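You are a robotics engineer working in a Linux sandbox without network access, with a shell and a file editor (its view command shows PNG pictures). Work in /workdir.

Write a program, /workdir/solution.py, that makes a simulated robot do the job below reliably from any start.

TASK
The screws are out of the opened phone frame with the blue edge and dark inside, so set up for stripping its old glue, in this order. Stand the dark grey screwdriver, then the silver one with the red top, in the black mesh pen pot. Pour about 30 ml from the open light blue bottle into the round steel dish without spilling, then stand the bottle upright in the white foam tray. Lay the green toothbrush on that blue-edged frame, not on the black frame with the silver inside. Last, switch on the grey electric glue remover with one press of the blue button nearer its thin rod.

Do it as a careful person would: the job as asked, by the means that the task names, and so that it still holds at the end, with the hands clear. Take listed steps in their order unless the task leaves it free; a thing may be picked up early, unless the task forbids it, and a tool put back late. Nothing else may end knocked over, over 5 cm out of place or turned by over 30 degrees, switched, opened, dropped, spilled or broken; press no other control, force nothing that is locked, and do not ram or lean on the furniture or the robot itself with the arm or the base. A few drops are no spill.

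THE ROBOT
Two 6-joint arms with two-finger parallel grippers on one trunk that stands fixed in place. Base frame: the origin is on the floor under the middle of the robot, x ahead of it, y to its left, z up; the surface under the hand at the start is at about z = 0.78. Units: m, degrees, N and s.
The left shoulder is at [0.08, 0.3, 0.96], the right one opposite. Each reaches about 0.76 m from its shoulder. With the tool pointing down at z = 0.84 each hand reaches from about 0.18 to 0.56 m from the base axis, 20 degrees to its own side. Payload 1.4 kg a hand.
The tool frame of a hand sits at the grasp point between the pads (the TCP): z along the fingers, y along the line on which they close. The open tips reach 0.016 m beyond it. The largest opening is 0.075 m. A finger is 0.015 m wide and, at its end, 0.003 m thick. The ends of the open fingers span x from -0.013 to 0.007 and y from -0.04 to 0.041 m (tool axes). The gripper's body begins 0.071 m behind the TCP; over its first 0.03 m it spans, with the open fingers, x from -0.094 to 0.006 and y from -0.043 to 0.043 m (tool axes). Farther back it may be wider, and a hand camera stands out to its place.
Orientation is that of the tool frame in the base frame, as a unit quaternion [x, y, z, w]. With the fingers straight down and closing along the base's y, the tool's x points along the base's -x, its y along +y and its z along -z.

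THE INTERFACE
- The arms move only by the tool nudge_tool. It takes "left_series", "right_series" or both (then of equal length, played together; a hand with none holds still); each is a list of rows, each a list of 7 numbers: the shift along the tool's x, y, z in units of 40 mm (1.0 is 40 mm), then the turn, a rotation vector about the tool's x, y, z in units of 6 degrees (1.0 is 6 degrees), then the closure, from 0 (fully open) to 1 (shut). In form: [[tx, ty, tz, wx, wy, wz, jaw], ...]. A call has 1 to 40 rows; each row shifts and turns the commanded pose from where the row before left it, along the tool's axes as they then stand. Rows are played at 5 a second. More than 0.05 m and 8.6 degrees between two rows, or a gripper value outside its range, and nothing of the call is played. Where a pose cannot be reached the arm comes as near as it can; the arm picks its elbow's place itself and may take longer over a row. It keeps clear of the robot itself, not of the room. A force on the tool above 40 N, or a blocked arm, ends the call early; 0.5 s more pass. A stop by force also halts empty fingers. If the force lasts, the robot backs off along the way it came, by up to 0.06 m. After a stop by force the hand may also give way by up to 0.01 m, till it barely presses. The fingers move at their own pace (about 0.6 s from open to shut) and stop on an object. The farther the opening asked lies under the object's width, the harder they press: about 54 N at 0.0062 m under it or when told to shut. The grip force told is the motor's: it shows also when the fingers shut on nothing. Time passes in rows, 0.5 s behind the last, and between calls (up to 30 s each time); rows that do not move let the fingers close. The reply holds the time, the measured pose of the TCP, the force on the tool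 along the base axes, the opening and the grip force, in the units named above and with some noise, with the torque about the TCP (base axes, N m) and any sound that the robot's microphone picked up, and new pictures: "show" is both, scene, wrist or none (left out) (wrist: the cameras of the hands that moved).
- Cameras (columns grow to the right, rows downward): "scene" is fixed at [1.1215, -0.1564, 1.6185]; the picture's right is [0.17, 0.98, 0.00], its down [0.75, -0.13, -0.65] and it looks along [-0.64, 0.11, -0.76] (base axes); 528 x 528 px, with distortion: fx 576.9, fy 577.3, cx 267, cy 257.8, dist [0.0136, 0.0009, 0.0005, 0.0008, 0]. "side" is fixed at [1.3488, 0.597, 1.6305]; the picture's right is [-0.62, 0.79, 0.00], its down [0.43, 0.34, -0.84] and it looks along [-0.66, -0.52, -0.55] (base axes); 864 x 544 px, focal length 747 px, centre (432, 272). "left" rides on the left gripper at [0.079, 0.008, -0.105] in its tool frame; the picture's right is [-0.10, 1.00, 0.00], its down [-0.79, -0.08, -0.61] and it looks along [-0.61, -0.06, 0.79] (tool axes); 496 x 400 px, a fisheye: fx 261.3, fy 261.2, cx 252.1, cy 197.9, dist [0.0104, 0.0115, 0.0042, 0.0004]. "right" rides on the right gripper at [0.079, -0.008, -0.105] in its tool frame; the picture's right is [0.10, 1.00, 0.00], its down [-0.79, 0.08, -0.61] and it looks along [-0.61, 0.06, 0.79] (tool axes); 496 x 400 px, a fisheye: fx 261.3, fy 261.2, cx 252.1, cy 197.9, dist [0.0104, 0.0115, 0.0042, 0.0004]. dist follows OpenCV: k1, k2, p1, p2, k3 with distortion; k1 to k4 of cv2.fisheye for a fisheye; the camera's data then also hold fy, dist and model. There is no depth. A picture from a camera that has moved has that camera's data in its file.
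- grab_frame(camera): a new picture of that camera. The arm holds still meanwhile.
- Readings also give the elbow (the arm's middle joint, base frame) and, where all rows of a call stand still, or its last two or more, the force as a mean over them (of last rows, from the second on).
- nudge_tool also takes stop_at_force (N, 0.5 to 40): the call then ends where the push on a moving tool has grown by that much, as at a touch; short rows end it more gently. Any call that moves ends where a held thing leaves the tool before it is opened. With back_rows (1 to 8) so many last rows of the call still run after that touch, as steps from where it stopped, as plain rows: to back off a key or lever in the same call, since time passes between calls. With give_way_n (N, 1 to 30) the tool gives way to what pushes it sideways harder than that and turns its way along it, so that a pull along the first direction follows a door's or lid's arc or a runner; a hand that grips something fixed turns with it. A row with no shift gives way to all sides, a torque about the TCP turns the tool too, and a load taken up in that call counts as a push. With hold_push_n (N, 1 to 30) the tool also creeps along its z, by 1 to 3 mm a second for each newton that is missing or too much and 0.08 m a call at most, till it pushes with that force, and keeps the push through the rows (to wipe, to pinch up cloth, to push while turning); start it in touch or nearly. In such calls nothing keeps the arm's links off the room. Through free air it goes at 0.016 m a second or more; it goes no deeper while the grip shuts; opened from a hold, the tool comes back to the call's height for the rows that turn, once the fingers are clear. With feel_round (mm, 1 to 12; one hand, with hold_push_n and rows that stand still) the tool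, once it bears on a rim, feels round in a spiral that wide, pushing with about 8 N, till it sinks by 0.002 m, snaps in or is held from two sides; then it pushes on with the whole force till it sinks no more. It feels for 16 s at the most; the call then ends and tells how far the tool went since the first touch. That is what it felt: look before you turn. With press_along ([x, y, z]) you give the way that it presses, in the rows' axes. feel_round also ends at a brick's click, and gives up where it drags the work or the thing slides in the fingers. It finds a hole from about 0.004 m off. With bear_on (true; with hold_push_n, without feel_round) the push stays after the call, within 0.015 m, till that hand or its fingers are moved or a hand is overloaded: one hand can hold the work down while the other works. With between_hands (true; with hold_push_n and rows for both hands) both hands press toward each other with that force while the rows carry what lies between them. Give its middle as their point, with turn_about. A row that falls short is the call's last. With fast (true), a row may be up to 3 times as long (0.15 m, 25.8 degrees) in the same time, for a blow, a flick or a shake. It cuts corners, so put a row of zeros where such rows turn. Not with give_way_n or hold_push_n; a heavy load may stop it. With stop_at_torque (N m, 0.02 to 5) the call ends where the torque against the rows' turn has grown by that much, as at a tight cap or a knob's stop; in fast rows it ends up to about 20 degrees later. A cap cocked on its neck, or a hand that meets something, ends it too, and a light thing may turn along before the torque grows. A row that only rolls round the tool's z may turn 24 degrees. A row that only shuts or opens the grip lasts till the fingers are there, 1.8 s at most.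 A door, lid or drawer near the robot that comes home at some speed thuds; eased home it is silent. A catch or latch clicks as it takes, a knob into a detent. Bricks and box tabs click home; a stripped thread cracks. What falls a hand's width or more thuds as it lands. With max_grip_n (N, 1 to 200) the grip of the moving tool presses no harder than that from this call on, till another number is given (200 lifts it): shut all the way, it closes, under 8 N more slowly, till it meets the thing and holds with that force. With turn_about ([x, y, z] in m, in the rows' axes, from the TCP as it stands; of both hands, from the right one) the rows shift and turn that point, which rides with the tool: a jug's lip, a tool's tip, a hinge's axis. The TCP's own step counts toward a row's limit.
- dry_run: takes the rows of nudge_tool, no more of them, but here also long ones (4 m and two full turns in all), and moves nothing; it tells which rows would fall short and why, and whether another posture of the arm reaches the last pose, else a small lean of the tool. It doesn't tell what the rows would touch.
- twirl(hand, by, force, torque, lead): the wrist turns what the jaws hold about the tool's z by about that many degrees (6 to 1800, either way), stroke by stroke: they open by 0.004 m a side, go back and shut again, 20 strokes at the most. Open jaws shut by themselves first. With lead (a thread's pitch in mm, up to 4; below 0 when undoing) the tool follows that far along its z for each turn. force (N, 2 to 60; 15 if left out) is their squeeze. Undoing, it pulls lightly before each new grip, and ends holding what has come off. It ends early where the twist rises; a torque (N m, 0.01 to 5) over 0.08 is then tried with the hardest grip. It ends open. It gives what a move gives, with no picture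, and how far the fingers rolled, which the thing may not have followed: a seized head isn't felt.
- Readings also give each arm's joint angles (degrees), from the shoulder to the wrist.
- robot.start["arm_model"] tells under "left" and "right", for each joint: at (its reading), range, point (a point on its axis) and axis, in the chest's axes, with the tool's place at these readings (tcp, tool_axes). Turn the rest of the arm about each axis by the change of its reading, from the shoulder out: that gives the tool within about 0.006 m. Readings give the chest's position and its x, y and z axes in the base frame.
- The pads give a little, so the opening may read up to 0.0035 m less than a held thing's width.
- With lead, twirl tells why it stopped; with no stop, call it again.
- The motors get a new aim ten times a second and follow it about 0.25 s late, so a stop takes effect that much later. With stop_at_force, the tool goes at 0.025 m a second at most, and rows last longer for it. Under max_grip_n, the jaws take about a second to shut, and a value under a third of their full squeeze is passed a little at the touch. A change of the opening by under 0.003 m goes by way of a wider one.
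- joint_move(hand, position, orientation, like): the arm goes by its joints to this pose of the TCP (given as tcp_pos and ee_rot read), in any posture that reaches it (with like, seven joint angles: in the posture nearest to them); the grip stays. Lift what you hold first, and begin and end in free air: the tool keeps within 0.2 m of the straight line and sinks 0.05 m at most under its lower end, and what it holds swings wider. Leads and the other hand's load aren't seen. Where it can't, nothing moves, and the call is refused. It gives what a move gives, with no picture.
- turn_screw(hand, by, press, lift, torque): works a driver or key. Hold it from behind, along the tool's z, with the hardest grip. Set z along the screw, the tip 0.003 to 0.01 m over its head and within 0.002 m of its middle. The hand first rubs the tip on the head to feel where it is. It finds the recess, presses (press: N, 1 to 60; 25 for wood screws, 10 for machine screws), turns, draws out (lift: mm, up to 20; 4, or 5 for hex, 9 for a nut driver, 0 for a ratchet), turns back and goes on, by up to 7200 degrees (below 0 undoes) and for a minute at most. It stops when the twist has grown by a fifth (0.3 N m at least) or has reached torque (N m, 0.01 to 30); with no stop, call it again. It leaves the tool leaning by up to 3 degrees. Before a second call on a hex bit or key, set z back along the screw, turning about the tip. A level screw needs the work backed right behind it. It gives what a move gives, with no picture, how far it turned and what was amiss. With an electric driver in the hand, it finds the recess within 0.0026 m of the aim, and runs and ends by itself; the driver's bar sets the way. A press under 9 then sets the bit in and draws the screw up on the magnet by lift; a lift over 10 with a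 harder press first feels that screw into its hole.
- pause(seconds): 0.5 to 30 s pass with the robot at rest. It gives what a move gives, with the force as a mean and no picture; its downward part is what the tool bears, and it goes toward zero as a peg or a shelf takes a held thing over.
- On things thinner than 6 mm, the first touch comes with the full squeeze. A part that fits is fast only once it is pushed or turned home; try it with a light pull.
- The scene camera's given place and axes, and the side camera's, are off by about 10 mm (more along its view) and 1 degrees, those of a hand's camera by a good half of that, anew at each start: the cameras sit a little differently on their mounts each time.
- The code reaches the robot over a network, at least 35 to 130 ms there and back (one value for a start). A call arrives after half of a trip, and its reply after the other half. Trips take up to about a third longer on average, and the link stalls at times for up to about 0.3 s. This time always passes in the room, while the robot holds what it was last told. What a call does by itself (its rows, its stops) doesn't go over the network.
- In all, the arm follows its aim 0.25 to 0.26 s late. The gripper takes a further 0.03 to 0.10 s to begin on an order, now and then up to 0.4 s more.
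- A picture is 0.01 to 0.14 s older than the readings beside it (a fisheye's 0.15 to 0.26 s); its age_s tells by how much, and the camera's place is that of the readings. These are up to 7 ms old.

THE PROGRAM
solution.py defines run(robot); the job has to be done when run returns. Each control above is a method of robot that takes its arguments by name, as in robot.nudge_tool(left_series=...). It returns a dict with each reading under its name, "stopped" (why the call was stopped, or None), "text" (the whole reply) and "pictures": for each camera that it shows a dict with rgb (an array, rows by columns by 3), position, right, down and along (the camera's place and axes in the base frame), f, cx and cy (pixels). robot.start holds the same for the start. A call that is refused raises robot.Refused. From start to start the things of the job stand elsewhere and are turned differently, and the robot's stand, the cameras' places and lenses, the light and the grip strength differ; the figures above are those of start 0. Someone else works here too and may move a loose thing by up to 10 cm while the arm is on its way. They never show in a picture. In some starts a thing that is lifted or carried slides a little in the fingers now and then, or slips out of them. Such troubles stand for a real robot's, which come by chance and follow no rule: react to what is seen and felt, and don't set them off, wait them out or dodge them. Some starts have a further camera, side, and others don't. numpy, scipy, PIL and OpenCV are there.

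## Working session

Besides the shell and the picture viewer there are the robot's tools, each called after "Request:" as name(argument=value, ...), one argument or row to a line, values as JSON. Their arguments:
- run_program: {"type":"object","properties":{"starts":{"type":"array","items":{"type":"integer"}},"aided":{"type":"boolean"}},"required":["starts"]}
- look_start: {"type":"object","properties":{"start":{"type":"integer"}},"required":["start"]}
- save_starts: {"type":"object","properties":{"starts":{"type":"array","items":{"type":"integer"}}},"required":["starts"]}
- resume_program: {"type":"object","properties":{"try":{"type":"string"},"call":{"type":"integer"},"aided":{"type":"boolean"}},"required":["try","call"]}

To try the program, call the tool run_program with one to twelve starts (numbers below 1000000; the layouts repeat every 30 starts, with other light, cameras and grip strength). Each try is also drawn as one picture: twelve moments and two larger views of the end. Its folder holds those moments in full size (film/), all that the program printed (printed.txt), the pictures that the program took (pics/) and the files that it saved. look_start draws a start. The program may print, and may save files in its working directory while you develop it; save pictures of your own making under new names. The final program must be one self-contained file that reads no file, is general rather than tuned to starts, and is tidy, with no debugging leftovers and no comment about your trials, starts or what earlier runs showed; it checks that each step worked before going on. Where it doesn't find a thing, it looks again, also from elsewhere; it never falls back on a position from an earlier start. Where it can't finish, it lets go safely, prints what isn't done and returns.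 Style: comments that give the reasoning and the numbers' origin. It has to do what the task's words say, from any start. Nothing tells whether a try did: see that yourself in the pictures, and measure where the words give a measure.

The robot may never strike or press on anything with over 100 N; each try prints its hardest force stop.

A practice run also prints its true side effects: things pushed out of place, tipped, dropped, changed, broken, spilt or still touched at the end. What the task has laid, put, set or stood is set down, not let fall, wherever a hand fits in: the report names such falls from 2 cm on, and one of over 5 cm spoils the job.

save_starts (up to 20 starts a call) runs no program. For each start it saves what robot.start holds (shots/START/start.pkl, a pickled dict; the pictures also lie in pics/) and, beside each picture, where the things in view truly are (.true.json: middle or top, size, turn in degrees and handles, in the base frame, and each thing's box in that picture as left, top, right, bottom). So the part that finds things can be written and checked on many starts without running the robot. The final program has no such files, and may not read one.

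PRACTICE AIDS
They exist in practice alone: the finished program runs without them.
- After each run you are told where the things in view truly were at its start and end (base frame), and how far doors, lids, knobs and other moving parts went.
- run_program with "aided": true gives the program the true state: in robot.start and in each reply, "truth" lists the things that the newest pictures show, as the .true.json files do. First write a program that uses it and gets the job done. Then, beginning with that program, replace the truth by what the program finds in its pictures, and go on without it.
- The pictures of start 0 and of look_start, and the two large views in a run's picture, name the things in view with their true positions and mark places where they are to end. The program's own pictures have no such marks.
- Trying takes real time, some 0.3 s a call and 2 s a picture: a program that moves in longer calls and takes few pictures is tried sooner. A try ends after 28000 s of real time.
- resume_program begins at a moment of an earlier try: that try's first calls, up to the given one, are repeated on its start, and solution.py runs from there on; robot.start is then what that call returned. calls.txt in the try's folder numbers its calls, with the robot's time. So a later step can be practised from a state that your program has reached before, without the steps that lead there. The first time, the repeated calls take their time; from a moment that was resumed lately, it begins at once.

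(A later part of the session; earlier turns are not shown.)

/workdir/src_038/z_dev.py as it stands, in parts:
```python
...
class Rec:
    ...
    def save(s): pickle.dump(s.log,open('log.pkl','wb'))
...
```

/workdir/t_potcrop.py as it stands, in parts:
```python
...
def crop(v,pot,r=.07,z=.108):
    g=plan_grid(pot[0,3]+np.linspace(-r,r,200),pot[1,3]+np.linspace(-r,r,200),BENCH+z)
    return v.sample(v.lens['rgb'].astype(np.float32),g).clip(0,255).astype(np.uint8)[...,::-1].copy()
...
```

View /workdir/runs/038_start161/film.png

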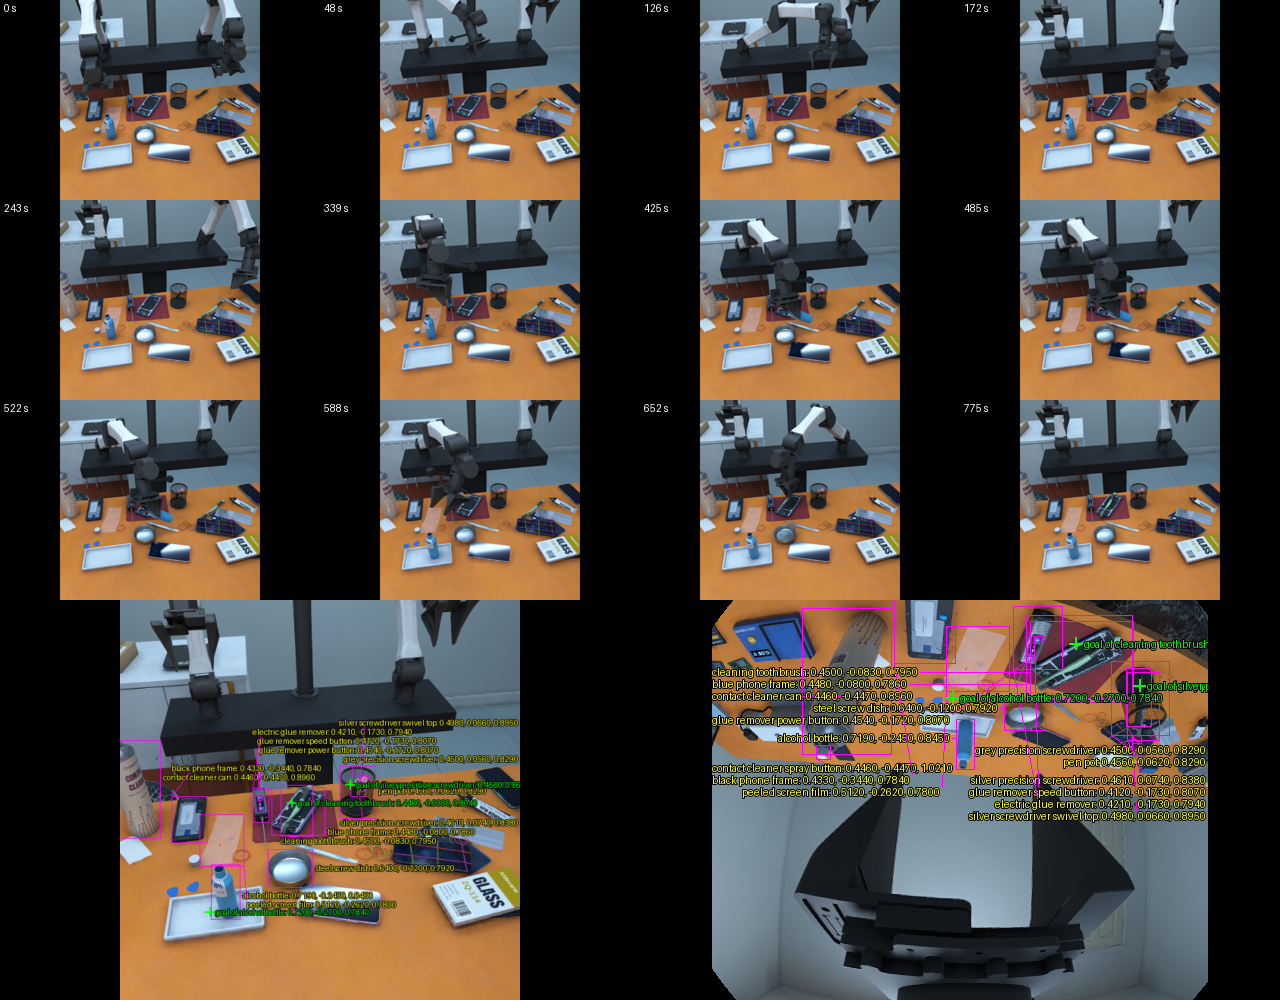

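Request:
run_program(
  starts=[166,167,168],
  aided=false,
)

```text
start 166: the program ran to its end; ended at 604 s after 346 calls; force stops 0; side effects: none; picture: runs/039_start166/film.png
truly, at the start (base frame, m): grey precision screwdriver middle [0.395, 0.214, 0.787], turned 125.0 degrees; pen pot middle [0.465, 0.065, 0.829], turned 18.0 degrees; silver precision screwdriver middle [0.486, 0.312, 0.786], turned -148.0 degrees; alcohol bottle middle [0.637, -0.262, 0.841], turned -20.0 degrees; steel screw dish middle [0.64, -0.12, 0.792], turned -90.0 degrees; foam screen tray top [0.72, -0.27, 0.784], turned -90.0 degrees; cleaning toothbrush middle [0.528, 0.218, 0.786], turned -56.0 degrees; blue phone frame middle [0.448, -0.08, 0.786], turned -123.0 degrees; glue remover power button middle [0.454, -0.171, 0.807], slid to -0.0 (shut 0.0, open 0.002); black phone frame middle [0.433, -0.344, 0.784], turned -90.0 degrees; glue remover speed button middle [0.413, -0.173, 0.807], slid to -0.0 (shut 0.0, open 0.002); contact cleaner can middle [0.446, -0.447, 0.896], turned 154.0 degrees; electric glue remover middle [0.421, -0.173, 0.794], turned 3.0 degrees; peeled screen film middle [0.511, -0.263, 0.78], its own corners [[0.436, -0.217, 0.78], [0.428, -0.283, 0.78], [0.588, -0.315, 0.78], [0.591, -0.243, 0.781]], 100% lying open; screen glue tube middle [0.517, 0.366, 0.79], turned -138.0 degrees; grey screwdriver swivel top middle [0.429, 0.165, 0.789], turned to -0.0 degrees (shut 0.0, open 360.0)
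truly, at the end (base frame, m): grey precision screwdriver middle [0.459, 0.062, 0.829], turned 176.0 degrees; pen pot middle [0.465, 0.065, 0.829], turned 18.0 degrees; silver precision screwdriver middle [0.469, 0.077, 0.838], turned 172.0 degrees; alcohol bottle middle [0.719, -0.246, 0.845], turned 15.0 degrees; steel screw dish middle [0.64, -0.12, 0.792], turned -90.0 degrees; foam screen tray top [0.72, -0.27, 0.784], turned -90.0 degrees; cleaning toothbrush middle [0.453, -0.081, 0.795], turned -28.0 degrees; blue phone frame middle [0.448, -0.08, 0.786], turned -123.0 degrees; glue remover power button middle [0.454, -0.171, 0.807], slid to -0.0 (shut 0.0, open 0.002); contact cleaner spray button middle [0.446, -0.447, 1.021], slid to -0.0 (shut 0.0, open 0.002); contact cleaner can middle [0.446, -0.447, 0.896], turned 154.0 degrees; glue remover speed button middle [0.413, -0.173, 0.807], slid to -0.0 (shut 0.0, open 0.002); black phone frame middle [0.433, -0.344, 0.784], turned -90.0 degrees; electric glue remover middle [0.421, -0.172, 0.794], turned 3.0 degrees; silver screwdriver swivel top middle [0.506, 0.072, 0.895], turned to -2.2 degrees (shut 0.0, open 360.0); grey screwdriver swivel top middle [0.491, 0.06, 0.879], turned to 2.1 degrees (shut 0.0, open 360.0)
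truly, parts that move: glue remover power button slides from 0 (shut) to 2 (open) mm: -0 at the start, -0 to 1.5 on the way, -0 at the end; glue remover speed button slides from 0 (shut) to 2 (open) mm: -0 at the start, -0 to -0 on the way, -0 at the end; grey screwdriver swivel top turns from 0 (shut) to 360 (open) degrees: -0 at the start, -0 to 3.9 on the way, 2.1 at the end; contact cleaner spray button slides from 0 (shut) to 2 (open) mm: -0 at the start, -0 to -0 on the way, -0 at the end; glue remover rod turns from 0 (shut) to 360 (open) degrees: 0 at the start, 0 to 22491.9 on the way, 22491.9 at the end; screen heater dial turns from 0 (shut) to 180 (open) degrees: 0 at the start, 0 to 0 on the way, 0 at the end; silver screwdriver swivel top turns from 0 (shut) to 360 (open) degrees: -0 at the start, -2.4 to -0 on the way, -2.2 at the end; tweezers spring leg turns from 0 (shut) to 3 (open) degrees: -0 at the start, -0 to -0 on the way, -0 at the end
The dish holds about 31 ml.
Done: get to know the bench
Done: find the things
Done: stand the dark grey screwdriver in the pen pot
Done: stand the silver screwdriver in the pen pot
Done: pour 30 ml into the steel dish
Done: stand the bottle in the foam tray
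Done: lay the toothbrush on the blue-edged frame
Done: switch on the glue remover

start 167: the program ran to its end; ended at 701 s after 355 calls; force stops 0; side effects: none; picture: runs/039_start167/film.png
truly, at the start (base frame, m): grey precision screwdriver middle [0.345, 0.264, 0.787], turned 125.0 degrees; pen pot middle [0.389, 0.121, 0.829], turned 73.0 degrees; silver precision screwdriver middle [0.436, 0.362, 0.786], turned -148.0 degrees; alcohol bottle middle [0.574, -0.158, 0.841], turned -38.0 degrees; steel screw dish middle [0.59, -0.07, 0.792], turned -90.0 degrees; foam screen tray top [0.67, -0.22, 0.784], turned -90.0 degrees; cleaning toothbrush middle [0.478, 0.268, 0.786], turned -56.0 degrees; blue phone frame middle [0.398, -0.03, 0.786], turned -123.0 degrees; glue remover power button middle [0.404, -0.121, 0.807], slid to -0.0 (shut 0.0, open 0.002); alcohol bottle cap middle [0.53, -0.27, 0.788], turned -90.0 degrees; grey screwdriver swivel top middle [0.379, 0.215, 0.789], turned to -0.0 degrees (shut 0.0, open 360.0); peeled screen film middle [0.461, -0.213, 0.78], its own corners [[0.386, -0.167, 0.78], [0.378, -0.233, 0.78], [0.538, -0.265, 0.78], [0.541, -0.193, 0.781]], 100% lying open; opening pick middle [0.593, -0.269, 0.78], turned 60.0 degrees; contact cleaner can middle [0.396, -0.397, 0.896], turned 154.0 degrees; opening pick middle [0.602, -0.309, 0.78], turned -70.0 degrees; black phone frame middle [0.383, -0.294, 0.784], turned -90.0 degrees
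truly, at the end (base frame, m): grey precision screwdriver middle [0.388, 0.127, 0.829], turned 109.0 degrees; pen pot middle [0.389, 0.12, 0.829], turned 73.0 degrees; silver precision screwdriver middle [0.38, 0.134, 0.839], turned -140.0 degrees; alcohol bottle middle [0.669, -0.193, 0.845], turned -84.0 degrees; steel screw dish middle [0.59, -0.07, 0.792], turned -90.0 degrees; foam screen tray top [0.67, -0.22, 0.784], turned -90.0 degrees; cleaning toothbrush middle [0.397, -0.029, 0.795], turned -33.0 degrees; blue phone frame middle [0.398, -0.03, 0.786], turned -123.0 degrees; glue remover power button middle [0.404, -0.121, 0.807], slid to -0.0 (shut 0.0, open 0.002); contact cleaner spray button middle [0.396, -0.397, 1.021], slid to -0.0 (shut 0.0, open 0.002); contact cleaner can middle [0.396, -0.397, 0.896], turned 154.0 degrees; silver screwdriver swivel top middle [0.408, 0.158, 0.897], turned to -2.2 degrees (shut 0.0, open 360.0); grey screwdriver swivel top middle [0.399, 0.096, 0.879], turned to -4.0 degrees (shut 0.0, open 360.0); black phone frame middle [0.383, -0.294, 0.784], turned -90.0 degrees; glue remover speed button middle [0.363, -0.123, 0.807], slid to -0.0 (shut 0.0, open 0.002); electric glue remover middle [0.371, -0.122, 0.794], turned 3.0 degrees
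truly, parts that move: glue remover power button slides from 0 (shut) to 2 (open) mm: -0 at the start, -0 to 1.5 on the way, -0 at the end; grey screwdriver swivel top turns from 0 (shut) to 360 (open) degrees: -0 at the start, -7.9 to -0 on the way, -4 at the end; contact cleaner spray button slides from 0 (shut) to 2 (open) mm: -0 at the start, -0 to -0 on the way, -0 at the end; glue remover speed button slides from 0 (shut) to 2 (open) mm: -0 at the start, -0 to -0 on the way, -0 at the end; glue remover rod turns from 0 (shut) to 360 (open) degrees: 0 at the start, 0 to 27315.9 on the way, 27315.9 at the end; silver screwdriver swivel top turns from 0 (shut) to 360 (open) degrees: -0 at the start, -2.4 to -0 on the way, -2.2 at the end; screen heater dial turns from 0 (shut) to 180 (open) degrees: 0 at the start, 0 to 0 on the way, 0 at the end; tweezers spring leg turns from 0 (shut) to 3 (open) degrees: -0 at the start, -0 to -0 on the way, -0 at the end
The dish holds about 39 ml.
Done: get to know the bench
Done: find the things
Done: stand the dark grey screwdriver in the pen pot
Done: stand the silver screwdriver in the pen pot
Done: pour 30 ml into the steel dish
Done: stand the bottle in the foam tray
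Done: lay the toothbrush on the blue-edged frame
Done: switch on the glue remover

start 168: the program ran to its end; ended at 550 s after 308 calls; force stops 0; side effects: none; picture: runs/039_start168/film.png
truly, at the start (base frame, m): grey precision screwdriver middle [0.395, 0.214, 0.787], turned 125.0 degrees; pen pot middle [0.474, 0.057, 0.829], turned 0.0 degrees; silver precision screwdriver middle [0.486, 0.312, 0.786], turned -148.0 degrees; alcohol bottle middle [0.616, -0.224, 0.841], turned -178.0 degrees; steel screw dish middle [0.64, -0.12, 0.792], turned -90.0 degrees; foam screen tray top [0.72, -0.27, 0.784], turned -90.0 degrees; cleaning toothbrush middle [0.528, 0.218, 0.786], turned -56.0 degrees; blue phone frame middle [0.448, -0.08, 0.786], turned -123.0 degrees; glue remover power button middle [0.454, -0.171, 0.807], slid to -0.0 (shut 0.0, open 0.002); black phone frame middle [0.433, -0.344, 0.784], turned -90.0 degrees; glue remover speed button middle [0.413, -0.173, 0.807], slid to -0.0 (shut 0.0, open 0.002); contact cleaner can middle [0.446, -0.447, 0.896], turned 154.0 degrees; electric glue remover middle [0.421, -0.173, 0.794], turned 3.0 degrees; peeled screen film middle [0.511, -0.263, 0.78], its own corners [[0.436, -0.217, 0.78], [0.428, -0.283, 0.78], [0.588, -0.315, 0.78], [0.591, -0.243, 0.781]], 100% lying open; grey screwdriver swivel top middle [0.429, 0.165, 0.789], turned to -0.0 degrees (shut 0.0, open 360.0); screen glue tube middle [0.517, 0.366, 0.79], turned -138.0 degrees
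truly, at the end (base frame, m): grey precision screwdriver middle [0.471, 0.062, 0.829], turned 101.0 degrees; pen pot middle [0.474, 0.057, 0.829], turned 0.0 degrees; silver precision screwdriver middle [0.46, 0.053, 0.838], turned 98.0 degrees; alcohol bottle middle [0.714, -0.244, 0.845], turned -153.0 degrees; steel screw dish middle [0.64, -0.12, 0.792], turned -90.0 degrees; foam screen tray top [0.72, -0.27, 0.784], turned -90.0 degrees; cleaning toothbrush middle [0.448, -0.083, 0.795], turned -29.0 degrees; blue phone frame middle [0.448, -0.08, 0.786], turned -123.0 degrees; glue remover power button middle [0.454, -0.171, 0.807], slid to -0.0 (shut 0.0, open 0.002); contact cleaner spray button middle [0.446, -0.447, 1.021], slid to -0.0 (shut 0.0, open 0.002); contact cleaner can middle [0.446, -0.447, 0.896], turned 154.0 degrees; glue remover speed button middle [0.413, -0.173, 0.807], slid to -0.0 (shut 0.0, open 0.002); black phone frame middle [0.433, -0.344, 0.784], turned -90.0 degrees; electric glue remover middle [0.421, -0.172, 0.794], turned 3.0 degrees; peeled screen film middle [0.511, -0.263, 0.78], its own corners [[0.436, -0.217, 0.78], [0.428, -0.283, 0.78], [0.588, -0.315, 0.78], [0.591, -0.243, 0.781]], 100% lying open; phone middle [0.445, 0.46, 0.784], turned -82.0 degrees
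truly, parts that move: glue remover power button slides from 0 (shut) to 2 (open) mm: -0 at the start, -0 to 1.5 on the way, -0 at the end; glue remover speed button slides from 0 (shut) to 2 (open) mm: -0 at the start, -0 to -0 on the way, -0 at the end; grey screwdriver swivel top turns from 0 (shut) to 360 (open) degrees: -0 at the start, -0 to 3.2 on the way, 3.2 at the end; glue remover rod turns from 0 (shut) to 360 (open) degrees: 0 at the start, 0 to 25169.9 on the way, 25169.9 at the end; contact cleaner spray button slides from 0 (shut) to 2 (open) mm: -0 at the start, -0 to -0 on the way, -0 at the end; screen heater dial turns from 0 (shut) to 180 (open) degrees: 0 at the start, 0 to 0 on the way, 0 at the end; screen heater switch turns from -9 (shut) to 9 (open) degrees: -9 at the start, -9 to -9 on the way, -9 at the end; silver screwdriver swivel top turns from 0 (shut) to 360 (open) degrees: -0 at the start, -2.5 to -0 on the way, -2.5 at the end
The dish holds about 29 ml.
Done: get to know the bench
Done: find the things
Done: stand the dark grey screwdriver in the pen pot
Done: stand the silver screwdriver in the pen pot
Done: pour 30 ml into the steel dish
Done: stand the bottle in the foam tray
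Done: lay the toothbrush on the blue-edged frame
Done: switch on the glue remover
```

```bash
cd /workdir && cmp solution.py final_038.py && python3 -m py_compile solution.py && grep -nE "open\(|pickle|truth|note\(|#D|imwrite|start [0-9]" solution.py; wc -l solution.py; grep -h "dish holds" runs/038_start1*/printed.txt runs/039_start1*/printed.txt | tr '\n' ' '
python3 - <<'E'
from PIL import Image
import glob
ims=[]
for r in ('038_start158','038_start163','038_start164','039_start167'):
    im=Image.open(f'runs/{r}/film.png').convert('RGB'); ims.append(im.crop((120,600,520,1000)))
s=Image.new('RGB',(1600,400))
for k,i in enumerate(ims): s.paste(i,(400*k,0))
s.save('view/end.png')
E
```

```text
2323 solution.py
The dish holds about 34 ml. The dish holds about 36 ml. The dish holds about 30 ml. The dish holds about 32 ml. The dish holds about 32 ml. The dish holds about 33 ml. The dish holds about 28 ml. The dish holds about 31 ml. The dish holds about 31 ml. The dish holds about 39 ml. The dish holds about 29 ml. 
```

View /workdir/view/end.png

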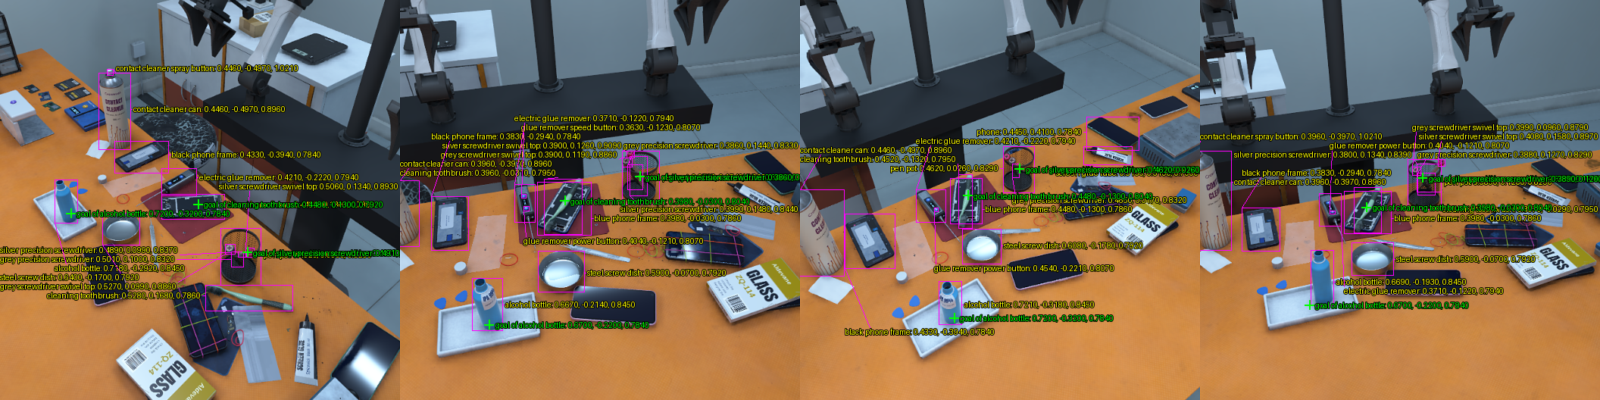

